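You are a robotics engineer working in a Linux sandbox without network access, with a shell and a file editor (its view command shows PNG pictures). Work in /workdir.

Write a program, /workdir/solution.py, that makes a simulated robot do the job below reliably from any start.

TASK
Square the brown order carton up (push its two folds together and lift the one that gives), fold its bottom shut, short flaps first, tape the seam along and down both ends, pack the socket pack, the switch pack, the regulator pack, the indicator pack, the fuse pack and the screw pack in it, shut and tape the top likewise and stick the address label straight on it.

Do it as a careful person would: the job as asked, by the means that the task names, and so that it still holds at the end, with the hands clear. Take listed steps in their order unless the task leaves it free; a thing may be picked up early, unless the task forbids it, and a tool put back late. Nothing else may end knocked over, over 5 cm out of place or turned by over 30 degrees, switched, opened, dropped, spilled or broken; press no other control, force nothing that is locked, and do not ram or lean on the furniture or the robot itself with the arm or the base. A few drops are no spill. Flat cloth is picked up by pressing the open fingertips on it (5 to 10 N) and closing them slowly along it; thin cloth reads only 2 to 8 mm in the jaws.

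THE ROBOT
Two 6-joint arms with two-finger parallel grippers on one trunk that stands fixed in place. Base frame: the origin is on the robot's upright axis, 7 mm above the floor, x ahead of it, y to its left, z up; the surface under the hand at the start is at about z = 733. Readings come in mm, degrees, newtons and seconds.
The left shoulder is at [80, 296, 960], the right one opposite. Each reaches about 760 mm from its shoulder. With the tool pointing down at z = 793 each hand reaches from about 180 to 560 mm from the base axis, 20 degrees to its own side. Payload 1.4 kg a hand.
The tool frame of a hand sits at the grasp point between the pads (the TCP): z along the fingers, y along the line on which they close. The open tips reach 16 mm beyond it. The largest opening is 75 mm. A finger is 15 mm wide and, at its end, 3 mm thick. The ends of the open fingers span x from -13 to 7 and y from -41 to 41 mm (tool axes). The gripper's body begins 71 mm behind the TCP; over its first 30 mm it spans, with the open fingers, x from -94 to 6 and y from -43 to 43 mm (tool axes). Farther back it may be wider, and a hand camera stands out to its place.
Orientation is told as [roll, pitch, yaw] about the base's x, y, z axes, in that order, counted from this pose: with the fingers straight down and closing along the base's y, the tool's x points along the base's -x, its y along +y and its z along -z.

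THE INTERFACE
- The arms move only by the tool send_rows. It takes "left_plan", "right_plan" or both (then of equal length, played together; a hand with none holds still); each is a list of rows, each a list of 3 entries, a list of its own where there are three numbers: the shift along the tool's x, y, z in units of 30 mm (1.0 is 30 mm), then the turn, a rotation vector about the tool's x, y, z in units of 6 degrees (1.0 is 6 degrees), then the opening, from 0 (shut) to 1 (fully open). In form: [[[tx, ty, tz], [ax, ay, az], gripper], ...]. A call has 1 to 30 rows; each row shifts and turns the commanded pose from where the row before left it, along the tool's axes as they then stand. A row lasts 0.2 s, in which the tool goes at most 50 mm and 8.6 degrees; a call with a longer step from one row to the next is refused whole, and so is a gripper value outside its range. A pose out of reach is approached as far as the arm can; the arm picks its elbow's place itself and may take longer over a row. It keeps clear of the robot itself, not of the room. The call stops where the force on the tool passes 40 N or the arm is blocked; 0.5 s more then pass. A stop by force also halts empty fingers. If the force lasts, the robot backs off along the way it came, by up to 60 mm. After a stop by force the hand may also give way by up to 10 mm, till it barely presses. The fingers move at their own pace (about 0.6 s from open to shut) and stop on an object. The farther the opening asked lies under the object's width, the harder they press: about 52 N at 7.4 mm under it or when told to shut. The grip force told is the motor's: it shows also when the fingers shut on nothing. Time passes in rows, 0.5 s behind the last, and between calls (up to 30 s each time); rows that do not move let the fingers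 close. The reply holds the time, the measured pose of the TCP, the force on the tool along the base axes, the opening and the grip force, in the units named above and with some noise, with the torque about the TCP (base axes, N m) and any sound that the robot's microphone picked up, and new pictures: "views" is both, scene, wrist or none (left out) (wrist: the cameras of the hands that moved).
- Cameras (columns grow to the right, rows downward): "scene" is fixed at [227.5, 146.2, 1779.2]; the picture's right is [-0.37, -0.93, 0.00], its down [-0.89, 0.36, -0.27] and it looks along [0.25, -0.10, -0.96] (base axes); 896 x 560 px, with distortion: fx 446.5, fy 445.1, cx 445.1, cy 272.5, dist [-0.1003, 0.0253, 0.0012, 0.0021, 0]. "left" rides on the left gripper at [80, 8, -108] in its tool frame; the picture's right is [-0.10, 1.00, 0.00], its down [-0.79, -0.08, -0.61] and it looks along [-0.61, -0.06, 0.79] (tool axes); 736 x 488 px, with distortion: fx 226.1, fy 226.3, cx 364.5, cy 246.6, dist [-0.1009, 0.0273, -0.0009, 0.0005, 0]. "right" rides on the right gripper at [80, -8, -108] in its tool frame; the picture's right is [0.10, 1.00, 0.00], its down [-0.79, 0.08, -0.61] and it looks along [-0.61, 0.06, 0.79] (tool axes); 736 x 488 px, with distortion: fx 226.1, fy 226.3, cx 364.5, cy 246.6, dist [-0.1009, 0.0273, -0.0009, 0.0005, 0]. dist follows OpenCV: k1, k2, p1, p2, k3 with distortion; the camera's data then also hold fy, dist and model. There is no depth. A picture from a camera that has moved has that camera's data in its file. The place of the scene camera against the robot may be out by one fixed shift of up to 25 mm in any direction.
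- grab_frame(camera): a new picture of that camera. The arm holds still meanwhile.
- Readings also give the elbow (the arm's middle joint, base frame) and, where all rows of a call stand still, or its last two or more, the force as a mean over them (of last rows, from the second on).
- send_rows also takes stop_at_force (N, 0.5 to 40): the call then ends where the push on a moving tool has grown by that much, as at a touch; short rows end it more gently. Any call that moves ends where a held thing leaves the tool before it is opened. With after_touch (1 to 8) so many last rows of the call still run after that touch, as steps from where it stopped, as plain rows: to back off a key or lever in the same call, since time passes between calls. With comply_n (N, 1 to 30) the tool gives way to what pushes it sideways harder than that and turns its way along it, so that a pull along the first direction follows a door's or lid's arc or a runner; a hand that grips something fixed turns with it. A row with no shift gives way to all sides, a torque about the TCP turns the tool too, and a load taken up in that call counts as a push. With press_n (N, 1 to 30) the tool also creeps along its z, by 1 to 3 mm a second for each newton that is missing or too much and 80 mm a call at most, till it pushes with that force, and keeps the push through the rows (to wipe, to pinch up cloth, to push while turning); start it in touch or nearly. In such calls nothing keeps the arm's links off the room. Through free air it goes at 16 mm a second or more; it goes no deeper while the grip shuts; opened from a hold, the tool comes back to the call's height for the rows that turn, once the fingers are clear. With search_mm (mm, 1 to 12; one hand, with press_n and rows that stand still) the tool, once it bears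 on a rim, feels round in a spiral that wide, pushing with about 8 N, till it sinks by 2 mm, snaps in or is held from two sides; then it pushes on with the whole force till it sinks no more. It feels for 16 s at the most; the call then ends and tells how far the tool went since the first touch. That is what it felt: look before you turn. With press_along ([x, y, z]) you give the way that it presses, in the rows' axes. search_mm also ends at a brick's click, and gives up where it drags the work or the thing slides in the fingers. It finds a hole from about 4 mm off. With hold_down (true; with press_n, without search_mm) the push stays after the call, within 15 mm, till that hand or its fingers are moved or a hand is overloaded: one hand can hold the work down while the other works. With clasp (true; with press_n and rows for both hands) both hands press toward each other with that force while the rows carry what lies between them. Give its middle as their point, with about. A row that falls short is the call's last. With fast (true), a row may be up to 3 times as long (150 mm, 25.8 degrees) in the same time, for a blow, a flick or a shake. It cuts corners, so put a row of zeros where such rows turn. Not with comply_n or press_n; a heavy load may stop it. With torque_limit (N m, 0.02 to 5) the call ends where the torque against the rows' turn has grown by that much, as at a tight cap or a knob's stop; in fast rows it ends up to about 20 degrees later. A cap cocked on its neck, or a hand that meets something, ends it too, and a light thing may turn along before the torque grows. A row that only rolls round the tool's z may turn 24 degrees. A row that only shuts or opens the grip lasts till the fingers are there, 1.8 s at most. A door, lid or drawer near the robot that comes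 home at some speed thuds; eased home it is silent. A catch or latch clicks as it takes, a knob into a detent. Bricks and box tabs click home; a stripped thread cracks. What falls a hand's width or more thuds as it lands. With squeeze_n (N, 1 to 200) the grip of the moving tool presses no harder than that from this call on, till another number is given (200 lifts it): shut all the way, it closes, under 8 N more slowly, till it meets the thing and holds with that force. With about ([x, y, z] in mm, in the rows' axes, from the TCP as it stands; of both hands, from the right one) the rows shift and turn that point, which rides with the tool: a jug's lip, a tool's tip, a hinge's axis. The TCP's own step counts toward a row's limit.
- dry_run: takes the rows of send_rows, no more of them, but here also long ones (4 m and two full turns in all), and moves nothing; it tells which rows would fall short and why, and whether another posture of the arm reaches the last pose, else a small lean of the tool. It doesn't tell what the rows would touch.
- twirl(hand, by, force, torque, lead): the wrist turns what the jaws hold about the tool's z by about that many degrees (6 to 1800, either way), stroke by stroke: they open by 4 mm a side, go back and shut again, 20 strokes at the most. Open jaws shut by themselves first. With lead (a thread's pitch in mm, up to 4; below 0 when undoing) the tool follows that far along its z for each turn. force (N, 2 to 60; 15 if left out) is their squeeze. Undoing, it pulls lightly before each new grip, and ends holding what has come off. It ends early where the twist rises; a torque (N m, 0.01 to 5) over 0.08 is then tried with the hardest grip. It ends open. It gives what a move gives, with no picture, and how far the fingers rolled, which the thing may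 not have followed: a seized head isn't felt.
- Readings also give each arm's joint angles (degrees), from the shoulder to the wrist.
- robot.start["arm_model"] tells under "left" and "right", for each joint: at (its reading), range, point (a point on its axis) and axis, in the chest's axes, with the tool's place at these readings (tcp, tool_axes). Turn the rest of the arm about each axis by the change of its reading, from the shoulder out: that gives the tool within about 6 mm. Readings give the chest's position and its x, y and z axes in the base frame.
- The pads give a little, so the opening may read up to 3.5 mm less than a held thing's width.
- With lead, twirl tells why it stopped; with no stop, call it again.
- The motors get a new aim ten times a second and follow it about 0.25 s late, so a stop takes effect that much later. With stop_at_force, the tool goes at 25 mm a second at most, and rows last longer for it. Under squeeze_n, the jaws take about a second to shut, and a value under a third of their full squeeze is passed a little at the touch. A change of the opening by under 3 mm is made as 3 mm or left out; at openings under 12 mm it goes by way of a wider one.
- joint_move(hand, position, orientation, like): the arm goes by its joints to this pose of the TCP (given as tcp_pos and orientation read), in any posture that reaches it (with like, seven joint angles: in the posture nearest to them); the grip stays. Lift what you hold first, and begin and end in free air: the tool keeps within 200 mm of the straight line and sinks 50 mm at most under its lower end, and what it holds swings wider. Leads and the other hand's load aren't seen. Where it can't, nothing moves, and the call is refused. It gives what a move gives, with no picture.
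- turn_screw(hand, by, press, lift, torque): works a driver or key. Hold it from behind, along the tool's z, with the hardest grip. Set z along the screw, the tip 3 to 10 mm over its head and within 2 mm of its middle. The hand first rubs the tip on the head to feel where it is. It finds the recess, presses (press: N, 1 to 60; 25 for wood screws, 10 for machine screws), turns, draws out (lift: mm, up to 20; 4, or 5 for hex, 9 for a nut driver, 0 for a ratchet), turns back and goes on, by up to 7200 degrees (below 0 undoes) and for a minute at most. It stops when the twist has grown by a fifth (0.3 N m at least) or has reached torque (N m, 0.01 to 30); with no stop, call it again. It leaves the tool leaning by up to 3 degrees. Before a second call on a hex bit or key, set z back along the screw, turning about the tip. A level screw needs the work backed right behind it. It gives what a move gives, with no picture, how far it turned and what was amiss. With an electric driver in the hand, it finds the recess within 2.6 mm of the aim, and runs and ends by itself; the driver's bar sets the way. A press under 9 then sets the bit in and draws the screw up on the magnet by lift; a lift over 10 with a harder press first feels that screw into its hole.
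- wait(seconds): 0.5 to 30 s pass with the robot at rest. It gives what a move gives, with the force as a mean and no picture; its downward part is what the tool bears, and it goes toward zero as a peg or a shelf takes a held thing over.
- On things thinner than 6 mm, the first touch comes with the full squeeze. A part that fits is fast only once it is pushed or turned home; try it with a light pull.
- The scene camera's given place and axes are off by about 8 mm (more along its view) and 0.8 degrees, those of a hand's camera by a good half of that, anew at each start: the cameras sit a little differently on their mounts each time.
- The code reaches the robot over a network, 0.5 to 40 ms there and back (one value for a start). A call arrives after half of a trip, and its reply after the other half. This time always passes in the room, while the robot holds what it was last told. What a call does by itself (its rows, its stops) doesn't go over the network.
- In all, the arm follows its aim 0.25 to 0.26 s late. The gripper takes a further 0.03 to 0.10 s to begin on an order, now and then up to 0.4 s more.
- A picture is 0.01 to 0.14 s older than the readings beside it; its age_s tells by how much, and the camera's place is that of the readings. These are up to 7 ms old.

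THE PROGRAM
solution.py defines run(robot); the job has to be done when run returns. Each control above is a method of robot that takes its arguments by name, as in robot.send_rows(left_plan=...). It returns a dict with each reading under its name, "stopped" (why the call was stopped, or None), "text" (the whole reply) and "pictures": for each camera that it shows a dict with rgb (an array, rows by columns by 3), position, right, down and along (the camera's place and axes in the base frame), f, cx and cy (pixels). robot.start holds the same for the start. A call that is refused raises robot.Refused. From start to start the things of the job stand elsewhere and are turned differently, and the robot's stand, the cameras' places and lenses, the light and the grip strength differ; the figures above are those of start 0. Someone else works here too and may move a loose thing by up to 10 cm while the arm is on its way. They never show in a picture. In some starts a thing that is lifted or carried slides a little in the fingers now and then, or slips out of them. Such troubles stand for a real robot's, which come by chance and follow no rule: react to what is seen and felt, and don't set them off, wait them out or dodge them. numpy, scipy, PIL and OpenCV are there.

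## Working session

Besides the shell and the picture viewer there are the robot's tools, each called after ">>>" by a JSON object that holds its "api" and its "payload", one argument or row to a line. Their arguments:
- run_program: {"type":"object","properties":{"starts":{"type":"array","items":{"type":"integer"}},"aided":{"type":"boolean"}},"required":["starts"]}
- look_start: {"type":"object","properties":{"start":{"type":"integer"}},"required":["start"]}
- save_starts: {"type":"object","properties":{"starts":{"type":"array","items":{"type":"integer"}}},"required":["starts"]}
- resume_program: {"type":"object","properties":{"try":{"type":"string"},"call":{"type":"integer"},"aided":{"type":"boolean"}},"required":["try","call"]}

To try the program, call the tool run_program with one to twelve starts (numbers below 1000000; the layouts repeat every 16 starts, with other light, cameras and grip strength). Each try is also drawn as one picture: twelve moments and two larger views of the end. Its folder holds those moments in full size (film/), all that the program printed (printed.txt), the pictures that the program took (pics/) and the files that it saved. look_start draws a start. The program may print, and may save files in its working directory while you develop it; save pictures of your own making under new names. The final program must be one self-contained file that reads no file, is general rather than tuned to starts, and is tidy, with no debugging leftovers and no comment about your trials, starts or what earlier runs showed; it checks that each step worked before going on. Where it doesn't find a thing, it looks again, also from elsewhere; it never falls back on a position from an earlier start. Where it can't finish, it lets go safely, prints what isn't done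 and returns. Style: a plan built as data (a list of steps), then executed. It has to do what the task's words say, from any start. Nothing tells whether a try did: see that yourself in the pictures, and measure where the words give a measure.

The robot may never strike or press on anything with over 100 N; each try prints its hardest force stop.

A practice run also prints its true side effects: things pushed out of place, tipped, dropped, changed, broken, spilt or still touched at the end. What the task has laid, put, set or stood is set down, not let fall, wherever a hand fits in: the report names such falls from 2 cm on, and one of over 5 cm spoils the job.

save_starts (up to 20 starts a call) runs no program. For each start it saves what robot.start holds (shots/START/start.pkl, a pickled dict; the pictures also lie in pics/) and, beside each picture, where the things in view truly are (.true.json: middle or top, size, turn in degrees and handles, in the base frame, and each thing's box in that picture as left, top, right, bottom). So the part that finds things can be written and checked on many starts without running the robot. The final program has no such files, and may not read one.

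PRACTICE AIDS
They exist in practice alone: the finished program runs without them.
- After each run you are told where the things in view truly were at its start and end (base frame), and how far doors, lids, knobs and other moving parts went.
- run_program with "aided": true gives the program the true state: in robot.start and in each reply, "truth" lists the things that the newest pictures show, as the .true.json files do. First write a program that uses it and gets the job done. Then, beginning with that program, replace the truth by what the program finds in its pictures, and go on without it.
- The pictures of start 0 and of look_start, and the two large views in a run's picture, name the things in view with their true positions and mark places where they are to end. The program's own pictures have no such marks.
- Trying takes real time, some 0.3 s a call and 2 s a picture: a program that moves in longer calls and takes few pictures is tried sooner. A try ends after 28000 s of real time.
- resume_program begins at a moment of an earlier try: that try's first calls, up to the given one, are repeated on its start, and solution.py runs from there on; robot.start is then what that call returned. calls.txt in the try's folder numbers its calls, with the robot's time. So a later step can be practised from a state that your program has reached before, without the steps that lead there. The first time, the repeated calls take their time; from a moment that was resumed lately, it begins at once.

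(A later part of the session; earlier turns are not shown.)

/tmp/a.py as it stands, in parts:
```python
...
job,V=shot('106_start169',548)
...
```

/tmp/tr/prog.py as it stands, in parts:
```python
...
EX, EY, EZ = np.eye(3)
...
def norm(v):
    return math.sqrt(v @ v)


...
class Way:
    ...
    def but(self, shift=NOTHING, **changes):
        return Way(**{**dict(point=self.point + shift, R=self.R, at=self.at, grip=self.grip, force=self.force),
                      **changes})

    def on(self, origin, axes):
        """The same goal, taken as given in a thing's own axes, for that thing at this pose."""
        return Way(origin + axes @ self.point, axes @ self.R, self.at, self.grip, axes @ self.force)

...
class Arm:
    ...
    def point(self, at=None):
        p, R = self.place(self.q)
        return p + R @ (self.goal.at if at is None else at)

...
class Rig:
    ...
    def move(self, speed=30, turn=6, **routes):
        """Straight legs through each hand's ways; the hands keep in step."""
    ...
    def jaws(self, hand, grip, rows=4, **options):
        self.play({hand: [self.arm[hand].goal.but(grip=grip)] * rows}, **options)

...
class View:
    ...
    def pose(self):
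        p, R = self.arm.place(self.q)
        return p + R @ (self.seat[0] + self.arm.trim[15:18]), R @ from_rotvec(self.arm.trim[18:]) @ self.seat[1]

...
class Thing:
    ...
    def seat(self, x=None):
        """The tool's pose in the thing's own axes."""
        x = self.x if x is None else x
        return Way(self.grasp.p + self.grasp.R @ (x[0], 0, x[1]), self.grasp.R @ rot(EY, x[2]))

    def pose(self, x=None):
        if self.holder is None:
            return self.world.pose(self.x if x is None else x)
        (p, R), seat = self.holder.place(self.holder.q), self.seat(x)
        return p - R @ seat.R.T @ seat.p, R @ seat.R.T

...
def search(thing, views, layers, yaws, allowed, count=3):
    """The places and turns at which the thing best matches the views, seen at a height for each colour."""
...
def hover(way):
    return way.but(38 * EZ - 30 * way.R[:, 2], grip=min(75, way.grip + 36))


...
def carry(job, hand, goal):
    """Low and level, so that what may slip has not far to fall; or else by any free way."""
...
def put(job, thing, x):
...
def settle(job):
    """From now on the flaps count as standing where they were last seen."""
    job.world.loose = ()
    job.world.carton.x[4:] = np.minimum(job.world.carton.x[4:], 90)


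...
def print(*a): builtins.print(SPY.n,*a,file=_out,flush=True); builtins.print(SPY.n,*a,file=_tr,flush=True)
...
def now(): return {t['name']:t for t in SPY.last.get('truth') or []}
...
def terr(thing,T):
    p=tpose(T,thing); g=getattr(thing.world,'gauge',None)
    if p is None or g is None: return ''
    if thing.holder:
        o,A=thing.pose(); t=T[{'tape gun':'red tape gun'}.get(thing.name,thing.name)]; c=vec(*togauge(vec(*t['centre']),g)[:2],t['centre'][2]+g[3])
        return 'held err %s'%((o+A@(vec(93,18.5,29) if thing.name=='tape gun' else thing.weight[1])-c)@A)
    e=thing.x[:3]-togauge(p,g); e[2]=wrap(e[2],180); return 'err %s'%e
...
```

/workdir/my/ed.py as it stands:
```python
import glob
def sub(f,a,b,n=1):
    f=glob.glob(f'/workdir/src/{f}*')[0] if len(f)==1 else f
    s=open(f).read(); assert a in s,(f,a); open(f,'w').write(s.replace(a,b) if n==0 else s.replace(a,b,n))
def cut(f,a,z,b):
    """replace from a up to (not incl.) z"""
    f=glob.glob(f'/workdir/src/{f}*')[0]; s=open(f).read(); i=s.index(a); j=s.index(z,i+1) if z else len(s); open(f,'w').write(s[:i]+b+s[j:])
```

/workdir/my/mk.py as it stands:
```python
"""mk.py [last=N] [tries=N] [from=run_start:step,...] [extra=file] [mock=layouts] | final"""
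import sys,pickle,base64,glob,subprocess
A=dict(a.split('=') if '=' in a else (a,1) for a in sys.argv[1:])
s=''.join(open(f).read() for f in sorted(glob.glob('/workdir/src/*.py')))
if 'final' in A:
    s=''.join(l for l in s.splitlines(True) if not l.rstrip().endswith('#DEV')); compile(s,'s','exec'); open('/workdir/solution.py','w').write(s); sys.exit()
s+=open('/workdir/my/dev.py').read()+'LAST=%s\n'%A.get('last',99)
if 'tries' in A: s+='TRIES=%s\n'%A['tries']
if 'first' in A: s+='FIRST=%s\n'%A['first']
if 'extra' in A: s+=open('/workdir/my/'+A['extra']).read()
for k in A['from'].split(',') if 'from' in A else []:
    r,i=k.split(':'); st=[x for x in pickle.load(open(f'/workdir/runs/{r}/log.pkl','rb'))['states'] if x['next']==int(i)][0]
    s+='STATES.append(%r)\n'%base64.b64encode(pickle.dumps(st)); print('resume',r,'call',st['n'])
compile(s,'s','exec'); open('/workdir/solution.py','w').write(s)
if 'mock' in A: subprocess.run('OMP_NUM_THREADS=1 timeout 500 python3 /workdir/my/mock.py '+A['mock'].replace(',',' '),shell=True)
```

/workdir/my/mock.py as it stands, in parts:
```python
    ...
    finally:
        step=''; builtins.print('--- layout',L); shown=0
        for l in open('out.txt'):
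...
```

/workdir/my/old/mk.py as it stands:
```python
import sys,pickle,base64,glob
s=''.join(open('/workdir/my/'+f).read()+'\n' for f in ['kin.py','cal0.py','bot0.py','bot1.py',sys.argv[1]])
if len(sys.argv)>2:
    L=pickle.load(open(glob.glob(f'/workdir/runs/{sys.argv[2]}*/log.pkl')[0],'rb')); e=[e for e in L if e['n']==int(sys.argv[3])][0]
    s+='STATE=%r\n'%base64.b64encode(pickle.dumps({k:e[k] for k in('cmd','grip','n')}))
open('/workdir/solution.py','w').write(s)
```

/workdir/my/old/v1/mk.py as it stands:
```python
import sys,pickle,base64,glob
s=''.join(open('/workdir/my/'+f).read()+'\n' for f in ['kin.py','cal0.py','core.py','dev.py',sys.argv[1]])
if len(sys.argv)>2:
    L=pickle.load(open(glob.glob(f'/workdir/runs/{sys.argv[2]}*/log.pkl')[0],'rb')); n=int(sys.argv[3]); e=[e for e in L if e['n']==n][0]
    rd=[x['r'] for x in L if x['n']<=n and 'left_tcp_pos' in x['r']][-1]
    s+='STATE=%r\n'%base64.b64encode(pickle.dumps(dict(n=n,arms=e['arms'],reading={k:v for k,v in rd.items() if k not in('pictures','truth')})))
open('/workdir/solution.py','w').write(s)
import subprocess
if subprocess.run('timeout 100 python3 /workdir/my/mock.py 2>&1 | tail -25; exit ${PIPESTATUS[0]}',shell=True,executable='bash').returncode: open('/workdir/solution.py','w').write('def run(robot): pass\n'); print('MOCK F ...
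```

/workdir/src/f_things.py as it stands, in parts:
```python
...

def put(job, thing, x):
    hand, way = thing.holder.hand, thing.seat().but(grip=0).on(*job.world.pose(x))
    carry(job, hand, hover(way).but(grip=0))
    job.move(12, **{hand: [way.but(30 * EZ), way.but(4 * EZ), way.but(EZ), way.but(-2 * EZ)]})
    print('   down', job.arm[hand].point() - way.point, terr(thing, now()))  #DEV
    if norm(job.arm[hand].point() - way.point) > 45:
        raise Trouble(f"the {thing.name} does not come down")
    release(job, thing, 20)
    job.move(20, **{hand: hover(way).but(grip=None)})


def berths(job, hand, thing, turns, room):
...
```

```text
truly, at the start (base frame, mm): brown order carton middle [393.0, 168.0, 751.0], turned -67.0 degrees; socket pack middle [450.0, 486.0, 771.0], turned -56.0 degrees; brown order carton inside top [349.0, 149.0, 827.0], turned -67.0 degrees; switch pack middle [317.0, 369.0, 771.0], turned -98.0 degrees; regulator pack middle [627.0, 375.0, 770.0], turned -23.0 degrees; indicator pack middle [718.0, 209.0, 763.0], turned 36.0 degrees; fuse pack middle [604.0, 243.0, 765.0], turned -67.0 degrees; screw pack middle [532.0, 324.0, 764.0], turned 2.0 degrees; address label middle [369.0, -438.0, 824.0], turned -90.0 degrees; brown order carton back bottom flap middle [368.0, -6.0, 760.0], turned to 0.0 degrees (shut 90.0, open 0.0); brown order carton left bottom flap middle [298.0, 165.0, 757.0], turned to 0.0 degrees (shut 90.0, open 0.0); brown order carton left wall middle [379.0, 200.0, 757.0], turned to 2.0 degrees (shut 90.0, open 0.0); brown order carton front bottom flap middle [309.0, 132.0, 751.0], turned to 0.0 degrees (shut 90.0, open 0.0); brown order carton left top flap middle [459.0, 235.0, 757.0], turned to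 0.0 degrees (shut 90.0, open 0.0); brown order carton back wall middle [452.0, 30.0, 760.0], turned to 178.0 degrees (shut 90.0, open 0.0); brown order carton front top flap middle [476.0, 204.0, 751.0], turned to 0.0 degrees (shut 90.0, open 0.0)
truly, at the end (base frame, mm): brown order carton middle [504.0, 10.0, 804.0], turned -90.0 degrees; indicator pack middle [389.0, -58.0, 770.0], turned -4.0 degrees; address label middle [453.0, 11.0, 859.0], turned 0.0 degrees; label feeder middle [395.0, -439.0, 786.0], turned -90.0 degrees; red tape gun middle [415.0, -259.0, 778.0], turned -11.0 degrees; brown order carton left top flap middle [429.0, 80.0, 852.0], turned to 92.5 degrees (shut 90.0, open 0.0); brown order carton left wall middle [427.0, 118.0, 804.0], turned to 87.4 degrees (shut 90.0, open 0.0); brown order carton right top flap middle [426.0, -68.0, 853.0], turned to 90.0 degrees (shut 90.0, open 0.0); brown order carton right wall middle [428.0, -106.0, 804.0], turned to 87.4 degrees (shut 90.0, open 0.0); brown order carton front top flap middle [466.0, 9.0, 857.0], turned to 90.3 degrees (shut 90.0, open 0.0); brown order carton back top flap middle [389.0, 2.0, 857.0], turned to 90.2 degrees (shut 90.0, open 0.0); brown order carton back wall middle [351.0, 2.0, 804.0], turned to 92.6 degrees (shut 90.0, open 0.0)
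truly, parts that move: brown order carton back bottom flap turns from 90 (shut) to 0 (open) degrees: 0 at the start, 0 to 90.4 on the way, 90 at the end; brown order carton left bottom flap turns from 90 (shut) to 0 (open) degrees: 0 at the start, 0 to 152.1 on the way, 89.7 at the end; brown order carton left wall turns from 90 (shut) to 0 (open) degrees: 2 at the start, 2 to 135 on the way, 87.4 at the end; brown order carton front bottom flap turns from 90 (shut) to 0 (open) degrees: 0 at the start, 0 to 90.4 on the way, 90 at the end; brown order carton left top flap turns from 90 (shut) to 0 (open) degrees: 0 at the start, -1.5 to 152.7 on the way, 92.5 at the end; brown order carton back wall turns from 90 (shut) to 0 (open) degrees: 178 at the start, 45 to 178 on the way, 92.6 at the end; brown order carton front top flap turns from 90 (shut) to 0 (open) degrees: 0 at the start, 0 to 90.4 on the way, 90.3 at the end; brown order carton right bottom flap turns from 90 (shut) to 0 (open) degrees: -0 at the start, -0 to 150.9 on the way, 89.7 at the end

start 185: the program ran to its end; ended at 1453 s after 620 calls; force stops 0; side effects: none; picture: runs/111_start185/film.png
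truly, at the start (base frame, mm): brown order carton middle [393.0, 2.0, 735.0], turned -93.0 degrees; socket pack middle [305.0, 208.0, 755.0], turned -88.0 degrees; brown order carton inside top [346.0, 5.0, 811.0], turned -93.0 degrees; switch pack middle [317.0, 401.0, 755.0], turned 124.0 degrees; regulator pack middle [598.0, 79.0, 754.0], turned 57.0 degrees; indicator pack middle [489.0, 281.0, 747.0], turned 145.0 degrees; fuse pack middle [420.0, 174.0, 749.0], turned -61.0 degrees; screw pack middle [608.0, 161.0, 748.0], turned -24.0 degrees; address label middle [439.0, -506.0, 808.0], turned -93.0 degrees; brown order carton back bottom flap middle [293.0, -142.0, 744.0], turned to 0.0 degrees (shut 90.0, open 0.0); brown order carton back wall middle [384.0, -147.0, 744.0], turned to 178.0 degrees (shut 90.0, open 0.0); brown order carton front bottom flap middle [302.0, 7.0, 735.0], turned to 0.0 degrees (shut 90.0, open 0.0); brown order carton left bottom flap middle [308.0, 42.0, 741.0], turned to 0.0 degrees (shut 90.0, open 0.0); brown order carton left wall middle [395.0, 37.0, 741.0], turned to 2.0 degrees (shut 90.0, open 0.0); brown order carton back top flap middle [476.0, -153.0, 744.0], turned to 0.0 degrees (shut 90.0, open 0.0); brown order carton front top flap middle [484.0, -3.0, 735.0], turned to 0.0 degrees (shut 90.0, open 0.0)
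truly, at the end (base frame, mm): brown order carton middle [487.0, 3.0, 788.0], turned -95.0 degrees; address label middle [437.0, 8.0, 843.0], turned -5.0 degrees; red tape gun middle [374.0, -351.0, 762.0], turned -3.0 degrees; label feeder middle [464.0, -508.0, 770.0], turned -93.0 degrees; brown order carton left top flap middle [418.0, 80.0, 837.0], turned to 90.0 degrees (shut 90.0, open 0.0); brown order carton left wall middle [420.0, 118.0, 788.0], turned to 87.4 degrees (shut 90.0, open 0.0); brown order carton right top flap middle [402.0, -66.0, 835.0], turned to 93.3 degrees (shut 90.0, open 0.0); brown order carton right wall middle [400.0, -105.0, 788.0], turned to 87.4 degrees (shut 90.0, open 0.0); brown order carton back top flap middle [371.0, 7.0, 841.0], turned to 90.2 degrees (shut 90.0, open 0.0); brown order carton front top flap middle [449.0, 7.0, 841.0], turned to 90.3 degrees (shut 90.0, open 0.0); brown order carton back wall middle [333.0, 10.0, 788.0], turned to 92.6 degrees (shut 90.0, open 0.0)
truly, parts that move: brown order carton back bottom flap turns from 90 (shut) to 0 (open) degrees: 0 at the start, 0 to 90.4 on the way, 90 at the end; brown order carton back wall turns from 90 (shut) to 0 (open) degrees: 178 at the start, 45 to 178 on the way, 92.6 at the end; brown order carton front bottom flap turns from 90 (shut) to 0 (open) degrees: 0 at the start, 0 to 90.4 on the way, 90 at the end; brown order carton left bottom flap turns from 90 (shut) to 0 (open) degrees: 0 at the start, 0 to 150.6 on the way, 89.7 at the end; brown order carton left wall turns from 90 (shut) to 0 (open) degrees: 2 at the start, 2 to 135 on the way, 87.4 at the end; brown order carton back top flap turns from 90 (shut) to 0 (open) degrees: 0 at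 the start, 0 to 90.4 on the way, 90.2 at the end; brown order carton front top flap turns from 90 (shut) to 0 (open) degrees: 0 at the start, 0 to 90.4 on the way, 90.3 at the end; brown order carton left top flap turns from 90 (shut) to 0 (open) degrees: 0 at the start, -1.2 to 147.2 on the way, 90 at the end

start 186: the program ran to its end; ended at 1449 s after 627 calls; force stops 0; side effects: none; picture: runs/111_start186/film.png
truly, at the start (base frame, mm): brown order carton middle [489.0, 69.0, 736.0], turned -88.0 degrees; socket pack middle [602.0, 272.0, 756.0], turned 158.0 degrees; brown order carton inside top [442.0, 67.0, 813.0], turned -88.0 degrees; switch pack middle [410.0, 289.0, 756.0], turned -162.0 degrees; regulator pack middle [705.0, 265.0, 755.0], turned -99.0 degrees; indicator pack middle [496.0, 355.0, 748.0], turned 168.0 degrees; fuse pack middle [696.0, 123.0, 750.0], turned -18.0 degrees; screw pack middle [704.0, 338.0, 749.0], turned 59.0 degrees; address label middle [525.0, -463.0, 810.0], turned -125.0 degrees; brown order carton back bottom flap middle [404.0, -84.0, 745.0], turned to 0.0 degrees (shut 90.0, open 0.0); brown order carton front bottom flap middle [397.0, 65.0, 736.0], turned to 0.0 degrees (shut 90.0, open 0.0); brown order carton left bottom flap middle [400.0, 101.0, 743.0], turned to 0.0 degrees (shut 90.0, open 0.0); brown order carton back wall middle [495.0, -81.0, 745.0], turned to 178.0 degrees (shut 90.0, open 0.0); brown order carton left wall middle [487.0, 104.0, 743.0], turned to 2.0 degrees (shut 90.0, open 0.0); brown order carton back top flap middle [586.0, -77.0, 745.0], turned to 0.0 degrees (shut 90.0, open 0.0); brown order carton left top flap middle [575.0, 108.0, 743.0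], turned to 0.0 degrees (shut 90.0, open 0.0)
truly, at the end (base frame, mm): brown order carton middle [487.0, 3.0, 789.0], turned -94.0 degrees; address label middle [436.0, 6.0, 844.0], turned -4.0 degrees; label feeder middle [547.0, -478.0, 772.0], turned -125.0 degrees; brown order carton left top flap middle [417.0, 79.0, 839.0], turned to 90.0 degrees (shut 90.0, open 0.0); brown order carton left wall middle [419.0, 118.0, 789.0], turned to 87.4 degrees (shut 90.0, open 0.0); brown order carton right top flap middle [403.0, -67.0, 837.0], turned to 92.4 degrees (shut 90.0, open 0.0); brown order carton right wall middle [401.0, -105.0, 789.0], turned to 87.4 degrees (shut 90.0, open 0.0); red tape gun middle [587.0, -278.0, 763.0], turned 2.0 degrees; brown order carton back top flap middle [371.0, 6.0, 842.0], turned to 90.3 degrees (shut 90.0, open 0.0); brown order carton front top flap middle [449.0, 6.0, 842.0], turned to 90.3 degrees (shut 90.0, open 0.0); brown order carton back wall middle [333.0, 9.0, 789.0], turned to 92.6 degrees (shut 90.0, open 0.0)
truly, parts that move: brown order carton back bottom flap turns from 90 (shut) to 0 (open) degrees: 0 at the start, 0 to 90.4 on the way, 90 at the end; brown order carton front bottom flap turns from 90 (shut) to 0 (open) degrees: 0 at the start, 0 to 90.4 on the way, 90 at the end; brown order carton left bottom flap turns from 90 (shut) to 0 (open) degrees: 0 at the start, 0 to 151.9 on the way, 89.7 at the end; brown order carton back wall turns from 90 (shut) to 0 (open) degrees: 178 at the start, 45 to 178 on the way, 92.6 at the end; brown order carton left wall turns from 90 (shut) to 0 (open) degrees: 2 at the start, 2 to 135 on the way, 87.4 at the end; brown order carton back top flap turns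 from 90 (shut) to 0 (open) degrees: 0 at the start, -0.2 to 90.4 on the way, 90.3 at the end; brown order carton left top flap turns from 90 (shut) to 0 (open) degrees: 0 at the start, -0.8 to 147.5 on the way, 90 at the end; brown order carton front top flap turns from 90 (shut) to 0 (open) degrees: 0 at the start, -0.5 to 90.4 on the way, 90.3 at the end
```

```bash
cd /workdir; cat my/sum.sh; N=16 W=110 bash my/sum.sh | grep -v "label at\|tape 1[789] [45] True\|== end"; cat /tmp/tr/t*.txt | grep -vE "slot|park |draw |l20|l5-c|l6-c|l8-c|l9-c|r4-c|r5-c|took|down |stage|route (right|left) (-[1-5]|0) |== end|!limit" | tr '\n' ' ' | sed 's/--- layout/\n/g; s/  */ /g' | cut -c1-230 | grep -v '^ [0-9]* $'
```

```text
#!/bin/bash
# short summary of the last batch
P=${P:-$(ls /workdir/runs | tail -1 | cut -d_ -f1)}
for D in /workdir/runs/${P}_start${S:-*}; do echo "--- $(basename $D)"; awk '$2=="=="&&$3!="end"{s=$3;next} /   |  (slot|stage|park|gauge|draw|!route)/&&!/tape [0-9]|label at/{next} {print s": "$0}' $D/out.txt | cut -c1-${W:-130} | head -${N:-14}; grep -A30 Traceback $D/printed.txt | tail -4; done
--- 111_start169
2: 44 move the packs aside: the socket pack lies elsewhere now
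--- 111_start176
15: 300 pack the socket pack: stopped in row 4 (left hand): the held thing left the tool; the commanded pose i
15: 317 pack the socket pack: stopped in row 5 (left hand): the held thing left the tool; the commanded pose i
25: 494 tape the top seam: the tape gun has slid in the jaws
25: 500 tape the top seam: the tape gun does not come down
25: 522 tape the top seam: the tape gun has slipped
--- 111_start177
19: 387 pack the fuse pack: stopped in row 5 (left hand): the held thing left the tool; the commanded pose is 
27: 581 put the tape gun back: stopped in row 6 (right hand): the held thing left the tool; the commanded pose
--- 111_start178
--- 111_start179
2: 64 move the packs aside: the regulator pack lies elsewhere now
--- 111_start180
--- 111_start181
18: 342 pack the indicator pack: the indicator pack has slid in the jaws
19: 381 pack the fuse pack: stopped in row 5 (left hand): the held thing left the tool; the commanded pose is 
--- 111_start182
15: 283 pack the socket pack: the socket pack lies elsewhere now
16: 318 pack the switch pack: stopped in row 5 (left hand): the held thing left the tool; the commanded pose i
16: 336 pack the switch pack: stopped in row 8 (left hand): the held thing left the tool; the commanded pose i
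--- 111_start183
2: 47 move the packs aside: stopped in row 8 (left hand): the held thing left the tool; the commanded pose is 
17: 337 pack the regulator pack: the regulator pack lies elsewhere now
--- 111_start184
4: 66 bring the packs within reach: the fuse pack lies elsewhere now
--- 111_start185
17: 323 pack the regulator pack: the jaws closed to 0 mm on the regulator pack
19: 372 pack the fuse pack: stopped in row 5 (left hand): the held thing left the tool; the commanded pose is 
25: 481 tape the top seam: stopped in row 5 (right hand): the held thing left the tool; the commanded pose is 
--- 111_start186
2: 59 move the packs aside: the indicator pack lies elsewhere now
18: 381 pack the indicator pack: the indicator pack has slid in the jaws

 2 26 !ease 5 [(array([374, 112, 839]), 28), (array([533, -134, 839]), 28)] 
 7 15 !near r6-carton -16 r7-carton -14 r8-carton -2 
 14 4 !ease left 8 4 !near l15-socket pack -1 
 15 13 !near r18-label feeder 1 14 !near r18-label feeder 1 
 7 15 !near r6-carton -14 
 15 13 !near r18-label feeder 1 14 !near r18-label feeder 1 
 7 15 !near r6-carton -14 
 14 4 !near l10-regulator pack 0 
 15 13 !near r18-label feeder 1 14 !near r18-label feeder 1 
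 7 15 !near r6-carton -14 
 14 4 !near l10-regulator pack 0 
 15 13 !near r18-label feeder 1 14 !near r18-label feeder 1 
```

```bash
cd /workdir && awk '$1>=485 && $1<=545' runs/111_start176/trace.txt | grep -v " roll \| fold " | cut -c1-170; echo; awk '$1>=316 && $1<=335' runs/111_start185/trace.txt | cut -c1-170; sed -n '490,504p;516,524p' runs/111_start176/calls.txt | cut -c1-220
```

```text
487    see carton [410 -11 61 93 90 90 60 58] d [0 1 0] 0.69 err [5 -2 -0] lw87 bb90 lb90 bt53 lt90 rt91 ft53
487 == 25 tape the top seam t1166 real 1502
489    see tape [573 -304 -73] d [-3 4 -0] 0.47 err [1 1 -0] 
490      reach -0.8 -0.1 2.1 lw87 bt53 lt90 rt91 ft53
492    took tape gun miss [-1 -0 1] width 21.7 held err [-3 2 36]
494    see carton [411 -11 61 93 90 90 60 58] d [0 -0 0] 0.76 err [5 -2 -0] lw87 bt53 lt90 rt91 ft53
494    see tape [1 -5 2] d [1 -5 2] 0.06 held err [1 -2 27] 
494 tape the top seam: the tape gun has slid in the jaws
500    down [14 -19 40] held err [-4 0 35]
500 tape the top seam: the tape gun does not come down
506    down [13 -16 37] held err [-4 1 32]
517    see carton [410 -10 61 93 90 90 60 58] d [-1 1 0] 0.71 err [4 -2 -0] 
517    see tape [583 -327 -72] d [-6 -4 2] 0.62  
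517    see label [391 -501 -3] d [-0 -0 -0] 0.84 err [-1 -1 -0] 
519    see tape [581 -320 -72] d [-2 7 0] 0.47 err [1 3 1] 
520      reach -4.3 -1.3 -0.8 bb90 fb90 bt53 rt91 ft53
522    took tape gun miss [-3 -1 -1] width 31.3 held err [-3 3 44]
522 tape the top seam: the tape gun has slipped
528    down [14 -16 36] held err [-1 1 40]
539    see carton [410 -11 61 93 90 90 60 58] d [0 -0 0] 0.71 err [4 -2 -0] 
539    see tape [593 -346 -70] d [-5 -6 3] 0.64  
539    see label [391 -501 -3] d [0 -0 0] 0.85 err [-1 -1 -0] 
541    see tape [592 -338 -70] d [-1 8 0] 0.47 err [1 5 0] 
542      reach -5.0 0.9 -2.0 bb90 fb90 bt53 rt91
544    took tape gun miss [-3 1 -2] width 21.7 held err [-11 3 -2]

318    inside 0.76
318    off -26.0
318 == 17 pack the regulator pack t741 real 1115
321    see regulator [399 557 36] d [-4 7 0] 0.69 err [1 2 -0] 
322      reach -0.1 0.9 0.7 lw87
323 pack the regulator pack: the jaws closed to 0 mm on the regulator pack
335    see carton [416 75 -0 93 -0 0 0 0] d [-0 4 2] 0.76 err [1 -3 1] 
335    see tape [263 -574 69] d [0 1 1] 0.58  
335    see label [434 -514 -4] d [0 -0 -0] 0.82 err [-0 -2 -0] 
335    see regulator [315 562 36] d [-84 5 -0] 0.69 err [-1 1 -2] 
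335    see indicator [580 299 -88] d [-0 -1 2] 0.76 err [-0 1 2] 
335    see fuse [502 524 -62] d [-2 -0 2] 0.76 err [-0 2 2] 
335    see screw [449 429 17] d [-3 -1 -1] 0.77 err [-1 1 -0] 
490 1172.5 s send_rows
491 1174.5 s send_rows
492 1176.2 s send_rows
493 1182.8 s send_rows
494 1183.6 s send_rows
495 1184.5 s send_rows
496 1185.5 s send_rows
497 1186.2 s joint_move
498 1187.0 s joint_move
499 1193.0 s send_rows
500 1195.3 s send_rows
501 1196.3 s send_rows
502 1197.2 s send_rows
503 1198.0 s joint_move
504 1198.7 s joint_move
516 1220.6 s send_rows
517 1221.3 s send_rows
518 1225.0 s send_rows
519 1225.7 s send_rows
520 1227.5 s send_rows
521 1229.4 s send_rows
522 1231.2 s send_rows
523 1231.9 s send_rows
524 1232.9 s send_rows
```

View /workdir/runs/111_start176/film.png

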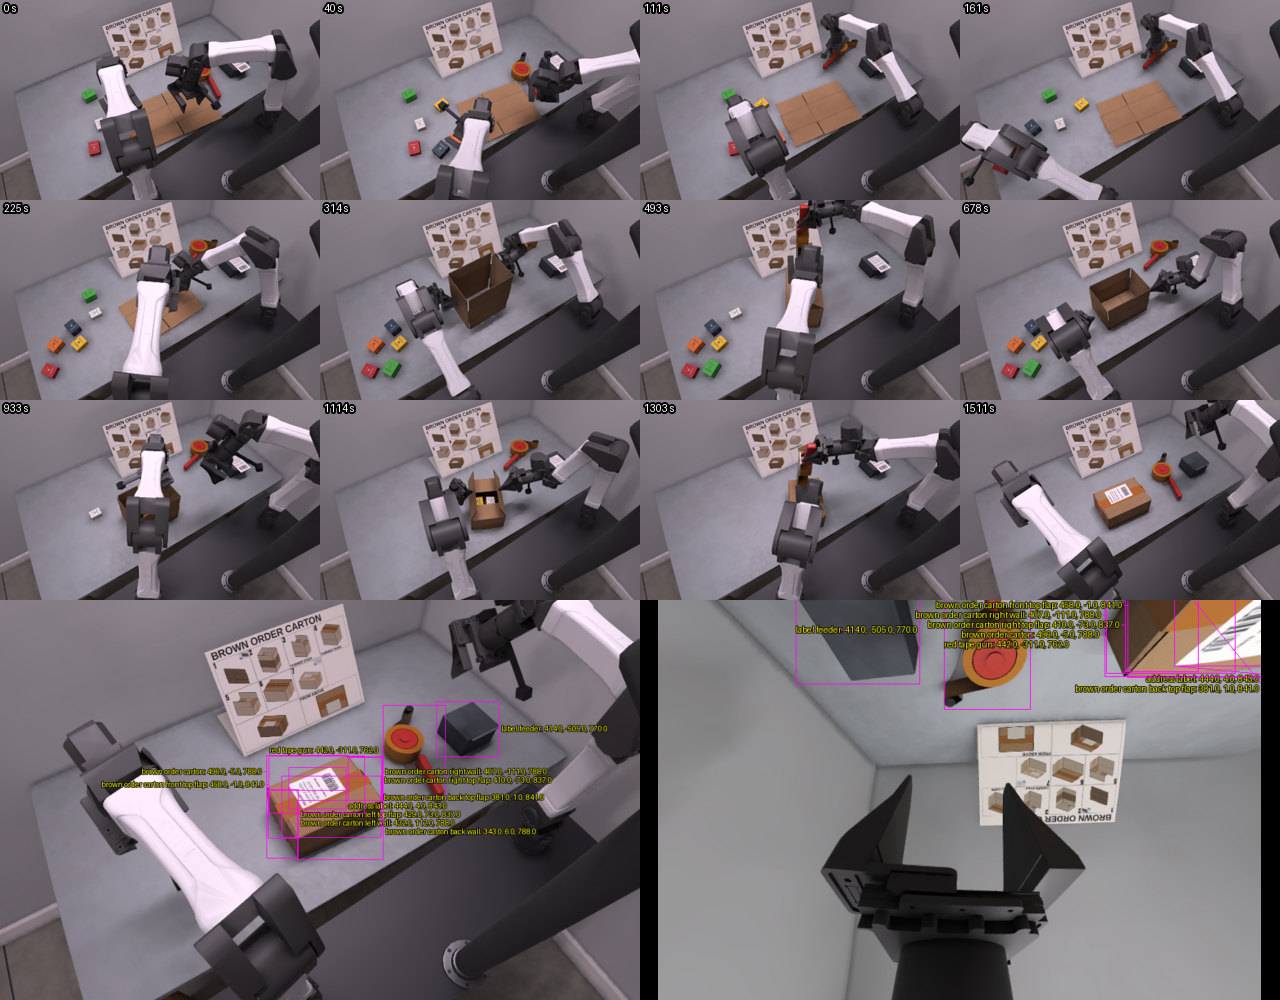

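```bash
cd /workdir && grep -h "   down \[" runs/{096,097,102,106,111}*/trace.txt | python3 -c "
import sys,re,numpy as np
L=[(np.linalg.norm([float(v) for v in re.search(r'down \[(.*?)\]',l).group(1).split()]),l.strip()) for l in sys.stdin]
L.sort(reverse=True); print(len(L)); [print(round(a),b[:80]) for a,b in L[:22]]"
python3 - <<'E'
import sys; sys.path.insert(0,'my')
from ed import *
sub('f','''def put(job, thing, x):
    hand, way = thing.holder.hand, thing.seat().but(grip=0).on(*job.world.pose(x))
    carry(job, hand, hover(way).but(grip=0))
    job.move(12, **{hand: [way.but(30 * EZ), way.but(4 * EZ), way.but(EZ), way.but(-2 * EZ)]})
    print('   down', job.arm[hand].point() - way.point, terr(thing, now()))  #DEV
    if norm(job.arm[hand].point() - way.point) > 45:
''','''def put(job, thing, x):
    """Sets a thing down; if it hangs askew and keeps the hand up, a loose grip lets it settle."""
    hand, way = thing.holder.hand, thing.seat().but(grip=0).on(*job.world.pose(x))
    carry(job, hand, hover(way).but(grip=0))
    job.move(12, **{hand: [way.but(30 * EZ), way.but(4 * EZ), way.but(EZ), way.but(-2 * EZ)]})
    print('   down', job.arm[hand].point() - way.point, terr(thing, now()))  #DEV
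    if job.arm[hand].point()[2] - way.point[2] > 12:
        job.jaws(hand, 0, 10, squeeze_n=6)
        print('  !settled', job.arm[hand].point() - way.point, job.arm[hand].width, terr(thing, now()))  #DEV
    if norm(job.arm[hand].point() - way.point) > 45:
''')
E
python3 my/mk.py from=111_start176:25 last=25
```

```text
838
46 500    down [14 -19 40] held err [-4 0 35]
42 506    down [13 -16 37] held err [-4 1 32]
42 117    down [31 6 28] held err [0 -4 -2]
42 528    down [14 -16 36] held err [-1 1 40]
28 625    down [8 -3 27] held err [-2 1 27]
24 604    down [5 -10 21] held err [-6 1 24]
22 567    down [12 6 17] held err [1 1 14]
21 257    down [-0 -16 14] held err [2 1 10]
21 272    down [8 -9 17] held err [-2 -0 8]
18 243    down [7 8 14] held err [4 1 3]
16 245    down [5 3 15] held err [-4 1 6]
16 259    down [5 -5 14] held err [-0 4 12]
15 536    down [3 -9 11] held err [1 2 5]
14 558    down [4 -7 12] held err [0 3 7]
13 521    down [6 4 11] held err [0 -1 7]
13 523    down [2 -9 9] held err [-11 2 5]
12 159    down [2 2 12] held err [-1 2 2]
12 77    down [5 -1 11] held err [1 1 -2]
12 542    down [-1 -8 9] held err [4 1 5]
12 526    down [0 -5 11] held err [1 4 9]
12 593    down [4 5 10] held err [-1 -1 10]
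11 599    down [2 2 11] held err [3 -1 12]
resume 111_start176 call 487
```

>>> {"api": "resume_program", "payload": {
  "try": "111_start176",
  "call": 487,
  "aided": true
}}

```text
start 176: the program ran to its end; ended at 1385 s after 125 calls; force stops 0; side effects: none; picture: runs/112_start176/film.png
truly, at the start (base frame, mm): brown order carton middle [371.0, 14.0, 735.0], turned -99.0 degrees; socket pack middle [683.0, 281.0, 755.0], turned 1.0 degrees; brown order carton inside top [325.0, 21.0, 811.0], turned -99.0 degrees; switch pack middle [332.0, 279.0, 755.0], turned -162.0 degrees; regulator pack middle [335.0, 189.0, 754.0], turned -93.0 degrees; indicator pack middle [407.0, 377.0, 747.0], turned -108.0 degrees; fuse pack middle [540.0, 165.0, 749.0], turned 12.0 degrees; screw pack middle [500.0, 303.0, 748.0], turned -99.0 degrees; address label middle [388.0, -503.0, 808.0], turned -93.0 degrees; brown order carton front bottom flap middle [281.0, 28.0, 735.0], turned to 0.0 degrees (shut 90.0, open 0.0); brown order carton back bottom flap middle [258.0, -120.0, 744.0], turned to 0.0 degrees (shut 90.0, open 0.0); brown order carton left bottom flap middle [290.0, 62.0, 741.0], turned to 0.0 degrees (shut 90.0, open 0.0); brown order carton back wall middle [348.0, -134.0, 744.0], turned to 178.0 degrees (shut 90.0, open 0.0); brown order carton left wall middle [376.0, 48.0, 741.0], turned to 2.0 degrees (shut 90.0, open 0.0); brown order carton front top flap middle [461.0, -1.0, 735.0], turned to 0.0 degrees (shut 90.0, open 0.0); brown order carton back top flap middle [438.0, -149.0, 744.0], turned to 0.0 degrees (shut 90.0, open 0.0)
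truly, at the end (base frame, mm): brown order carton middle [442.0, 55.0, 788.0], turned -29.0 degrees; address label middle [388.0, -503.0, 808.0], turned -93.0 degrees; brown order carton left top flap middle [344.0, 23.0, 837.0], turned to 90.3 degrees (shut 90.0, open 0.0); brown order carton back top flap middle [393.0, -49.0, 841.0], turned to 90.3 degrees (shut 90.0, open 0.0); brown order carton front top flap middle [424.0, 22.0, 841.0], turned to 90.3 degrees (shut 90.0, open 0.0); brown order carton left wall middle [310.0, 40.0, 788.0], turned to 87.4 degrees (shut 90.0, open 0.0); brown order carton back wall middle [374.0, -83.0, 788.0], turned to 92.6 degrees (shut 90.0, open 0.0); brown order carton right top flap middle [472.0, -51.0, 836.0], turned to 91.0 degrees (shut 90.0, open 0.0)
truly, parts that move: brown order carton front bottom flap turns from 90 (shut) to 0 (open) degrees: 0 at the start, 0 to 90.3 on the way, 90 at the end; brown order carton back bottom flap turns from 90 (shut) to 0 (open) degrees: 0 at the start, 0 to 90.4 on the way, 90 at the end; brown order carton left bottom flap turns from 90 (shut) to 0 (open) degrees: 0 at the start, 0 to 148.4 on the way, 89.7 at the end; brown order carton back wall turns from 90 (shut) to 0 (open) degrees: 178 at the start, 45 to 178 on the way, 92.6 at the end; brown order carton left wall turns from 90 (shut) to 0 (open) degrees: 2 at the start, 2 to 135 on the way, 87.4 at the end; brown order carton front top flap turns from 90 (shut) to 0 (open) degrees: 0 at the start, -0.9 to 90.3 on the way, 90.3 at the end; brown order carton back top flap turns from 90 (shut) to 0 (open) degrees: 0 at the start, -0.3 to 90.3 on the way, 90.3 at the end; brown order carton left top flap turns from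 90 (shut) to 0 (open) degrees: 0 at the start, -1.5 to 148.8 on the way, 90.3 at the end
```

```bash
cd /workdir && grep -v " roll \| fold " runs/112_start176/trace.txt | cut -c1-170; grep -l "down \[31 6 28\]" runs/*/trace.txt; grep -B8 -A12 "down \[31 6 28\]" -h runs/*/trace.txt | cut -c1-150
```

```text
487 resumed 0.0 [array([-0, -0, -0]), array([-0, 0, -0])]
487 == 25 tape the top seam t1166 real 0
489    see tape [573 -303 -73] d [-3 4 0] 0.48 err [1 2 -0] 
490      reach -0.9 0.5 0.6 lw87 bt53 lt90 rt91 ft53
492    took tape gun miss [-1 0 0] width 22.0 held err [-4 2 38]
494    see carton [410 -11 61 93 90 90 60 58] d [-0 -0 -0] 0.76 err [5 -2 -0] lw87 bt53 lt90 rt91 ft53
494    see tape [-0 -5 -0] d [-0 -5 -0] 0.07 held err [3 -1 31] 
494 tape the top seam: the tape gun has slid in the jaws
500    down [14 -19 39] held err [-3 0 36]
501   !settled [11 -15 29] 22.3 held err [-4 1 31]
512    see carton [409 -11 61 93 90 90 60 58] d [-1 0 0] 0.69 err [4 -2 -0] 
512    see tape [581 -328 -71] d [-5 -7 2] 0.64  
512    see label [391 -501 -3] d [0 -0 -0] 0.85 err [-1 -1 -0] 
514    see tape [580 -321 -71] d [-2 7 -0] 0.47 err [0 3 1] 
515      reach -0.3 1.3 1.8 bb90 fb90 bt53 rt91 ft53
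517    took tape gun miss [-0 1 1] width 30.4 held err [-5 1 41]
517 tape the top seam: the tape gun has slipped
523    down [14 -16 38] held err [-4 0 32]
524   !settled [12 -12 24] 22.3 held err [-5 1 25]
535    see carton [409 -11 61 93 90 90 60 58] d [-0 0 0] 0.70 err [4 -2 -0] 
535    see tape [592 -342 -70] d [-2 -6 1] 0.64  
535    see label [391 -501 -3] d [0 0 0] 0.81 err [-1 -1 -0] 
537    see tape [590 -334 -70] d [-2 8 0] 0.46 err [1 5 0] 
538      reach -1.8 1.3 0.5 bb90 fb90 bt53 rt91 ft53
540    took tape gun miss [-1 0 -1] width 21.7 held err [-10 3 0]
542    see carton [410 -11 61 93 90 90 60 58] d [0 -1 -0] 0.77 err [4 -3 -0] lw87 bt53 lt90 rt91 ft53
542    see tape [-6 -4 -5] d [-6 -4 -5] 0.38 held err [2 -1 -1] 
544    shut [-3 0 -4] lw87 lb90 fb90 bt90 lt90 rt91 ft90
546      ['heard: rip'] lw87 lb90 fb90 bt90 lt90 rt91 ft90
549      ['heard: rip'] lw87 lb90 fb90 bt90 lt90 rt91 ft90
552      ['heard: rip'] lw87 lb90 fb90 bt90 lt90 rt91 ft90
555      ['heard: rip'] lw87 lb90 fb90 bt90 lt90 rt91 ft90
559      ['heard: rip'] lw87 lb90 fb90 bt90 lt90 rt91 ft90
563      ['heard: rip'] lw87 lb90 fb90 bt90 lt90 rt91 ft90
566      ['heard: rip'] lw87 lb90 fb90 bt90 lt90 rt91 ft90
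571      ['heard: rip'] lw87 lb90 fb90 bt90 lt90 rt91 ft90
574      ['heard: rip'] lw87 lb90 fb90 bt90 lt90 rt91 ft90
576      ['heard: rip'] lw87 lb90 fb90 bt90 lt90 rt91 ft90
579      ['heard: rip'] lw87 lb90 fb90 bt90 lt90 rt91 ft90
583      ['heard: rip'] lw87 lb90 fb90 bt90 lt90 rt91 ft90
585      ['heard: rip'] lw87 lb90 fb90 bt90 lt90 rt91 ft90
588      ['heard: rip'] lw87 lb90 fb90 bt90 lt90 rt91 ft90
592      ['heard: rip'] lw87 lb90 fb90 bt90 lt90 rt91 ft90
594      ['heard: rip'] lw87 lb90 fb90 bt90 lt90 rt91 ft90
597      ['heard: rip'] lw87 lb90 fb90 bt90 lt90 rt91 ft90
600      ['heard: rip'] lw87 lb90 fb90 bt90 lt90 rt91 ft90
601   >> ['heard: snap']
602    tape 18 4 True
607    down [2 -2 11] held err [-1 2 4]
612    see carton [410 -11 61 93 90 90 103 99] d [0 -0 -0] 0.73 err [4 -2 -0] lw87 bb90 lb90 fb90 bt90 lt90 rt91 ft90
612 == end t1385 real 328
runs/102_start161/trace.txt
101    down [-0 0 1] held err [-0 3 1]
104   draw screw pack [686 -25 54]
106    see screw [688 -25 55] d [2 -0 1] 0.63 err [2 -0 0] 
110    see screw [656 72 55] d [2 -8 -1] 0.58 err [2 1 1] 
110   stage screw pack [656 72 55] [346 361 102]
112    see screw [655 69 54] d [-1 -3 -1] 0.53 err [1 -2 -0] 
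113      reach -1.0 -0.4 1.8 lw2
115    took screw pack miss [-0 -1 2] width 39.3 held err [2 -1 3]
117    down [31 6 28] held err [0 -4 -2]
120   stage screw pack [380 367 102] [342 376 -75]
122    see screw [375 359 96] d [-5 -9 -6] 0.09 err [27 -9 3] 
124    see screw [369 371 92] d [-10 4 -10] 0.21 err [21 3 -1] 
130    see screw [349 369 3] d [-31 1 -99] 0.62 err [1 1 90] STANDS (30, 40, 55)
130 bring the packs within reach: the screw pack lies elsewhere now
142    see carton [437 82 -1 2] d [-1 0 0] 0.81 err [0 0 0] 
142    see tape [465 -543 -113] d [-5 -3 -0] 0.67  
142    see label [602 -518 -8] d [-1 -0 0] 0.82 err [-1 -1 -0] 
142    see socket [502 524 -62] d [-1 -1 1] 0.84 err [-0 0 1] 
142    see switch [537 426 -75] d [-2 -1 -0] 0.87 err [-0 0 -0] 
142    see regulator [342 464 -61] d [-2 -0 -1] 0.82 err [0 1 -0] 
142    see indicator [403 525 33] d [-3 -2 -0] 0.78 err [0 0 -0] 
```

```bash
cd /workdir && python3 my/mk.py final && wc solution.py && sed -n 1,94p solution.py && awk '/^# -----.*(seeing|pictures)/{p=1} p' solution.py | head -5; grep -n "^# ------" solution.py
```

```text
  2297  14003 107066 solution.py
import itertools
import math
from functools import lru_cache, partial

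import cv2
import numpy as np

HANDS = ("left", "right")
SIDE = {"left": 1.0, "right": -1.0}
EX, EY, EZ = np.eye(3)
NOTHING = np.zeros(3)
DOWN = np.diag([-1.0, 1.0, -1.0])


# ---------------------------------------------------------------- geometry

def vec(*values):
    return np.array(values, float)


def norm(v):
    return math.sqrt(v @ v)


def unit(v):
    return v / max(norm(v), 1e-9)


def cross(a, b):
    return vec(a[1] * b[2] - a[2] * b[1], a[2] * b[0] - a[0] * b[2], a[0] * b[1] - a[1] * b[0])


def cs(degrees):
    return math.cos(math.radians(degrees)), math.sin(math.radians(degrees))


def heading(degrees):
    return vec(*cs(degrees), 0)


def bearing(v):
    return math.degrees(math.atan2(v[1], v[0]))


def wrap(degrees, period=360):
    return (degrees + period / 2) % period - period / 2


def from_rotvec(v):
    return cv2.Rodrigues(np.radians(v))[0]


def rotvec(R):
    return np.degrees(cv2.Rodrigues(R)[0].ravel())


def rot(axis, degrees):
    return from_rotvec(unit(axis) * degrees)


def angle(R, S):
    return norm(rotvec(R @ S.T))


def from_rpy(rpy):
    return rot(EZ, rpy[2]) @ rot(EY, rpy[1]) @ rot(EX, rpy[0]) @ DOWN


def tool(z, x):
    """Tool axes with the fingers along z and the camera on the side of x."""
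    z = unit(z)
    y = unit(cross(z, x))
    return np.array([cross(y, z), y, z]).T


def aim(azimuth, pitch, roll=0):
    """Tool axes with the fingers pitched below a compass direction, camera underneath."""
    e, (c, s) = heading(azimuth), cs(pitch)
    return tool(e * c - EZ * s, -e * s - EZ * c) @ rot(EZ, roll)


def rectangle(x0, x1, y0, y1):
    return np.array([(x0, y0), (x1, y0), (x1, y1), (x0, y1)], float)


def disc(x, y, radius, sides=20):
    return np.array([vec(x, y) + radius * vec(*cs(360 * i / sides)) for i in range(sides)])


def prism(outline, low, high):
    """Corners of a convex prism: the lower ring, then the upper."""
    return np.array([[(*corner, z) for corner in outline] for z in (low, high)], float)


# ---------------------------------------------------------------- seeing

def colours(shift=0.0, card=.4):
    """Lowest and highest hue, saturation and brightness (the table's is 1), for the packs' shift of hue
    and the carton's saturation."""
15:# ---------------------------------------------------------------- geometry
140:# ---------------------------------------------------------------- the arm's build
209:# ---------------------------------------------------------------- soft-arm control
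477:# ---------------------------------------------------------------- seeing
786:# ---------------------------------------------------------------- the things of the job
1092:# ---------------------------------------------------------------- getting about and looking
1263:# ---------------------------------------------------------------- taking things and setting them down
1411:# ---------------------------------------------------------------- the tape gun
1461:# ---------------------------------------------------------------- the packs
1699:# ---------------------------------------------------------------- squaring the carton up
1824:# ---------------------------------------------------------------- turning and shifting the carton
1936:# ---------------------------------------------------------------- folding the flaps
2033:# ---------------------------------------------------------------- taping
2111:# ---------------------------------------------------------------- the label
2205:# ---------------------------------------------------------------- the plan
```

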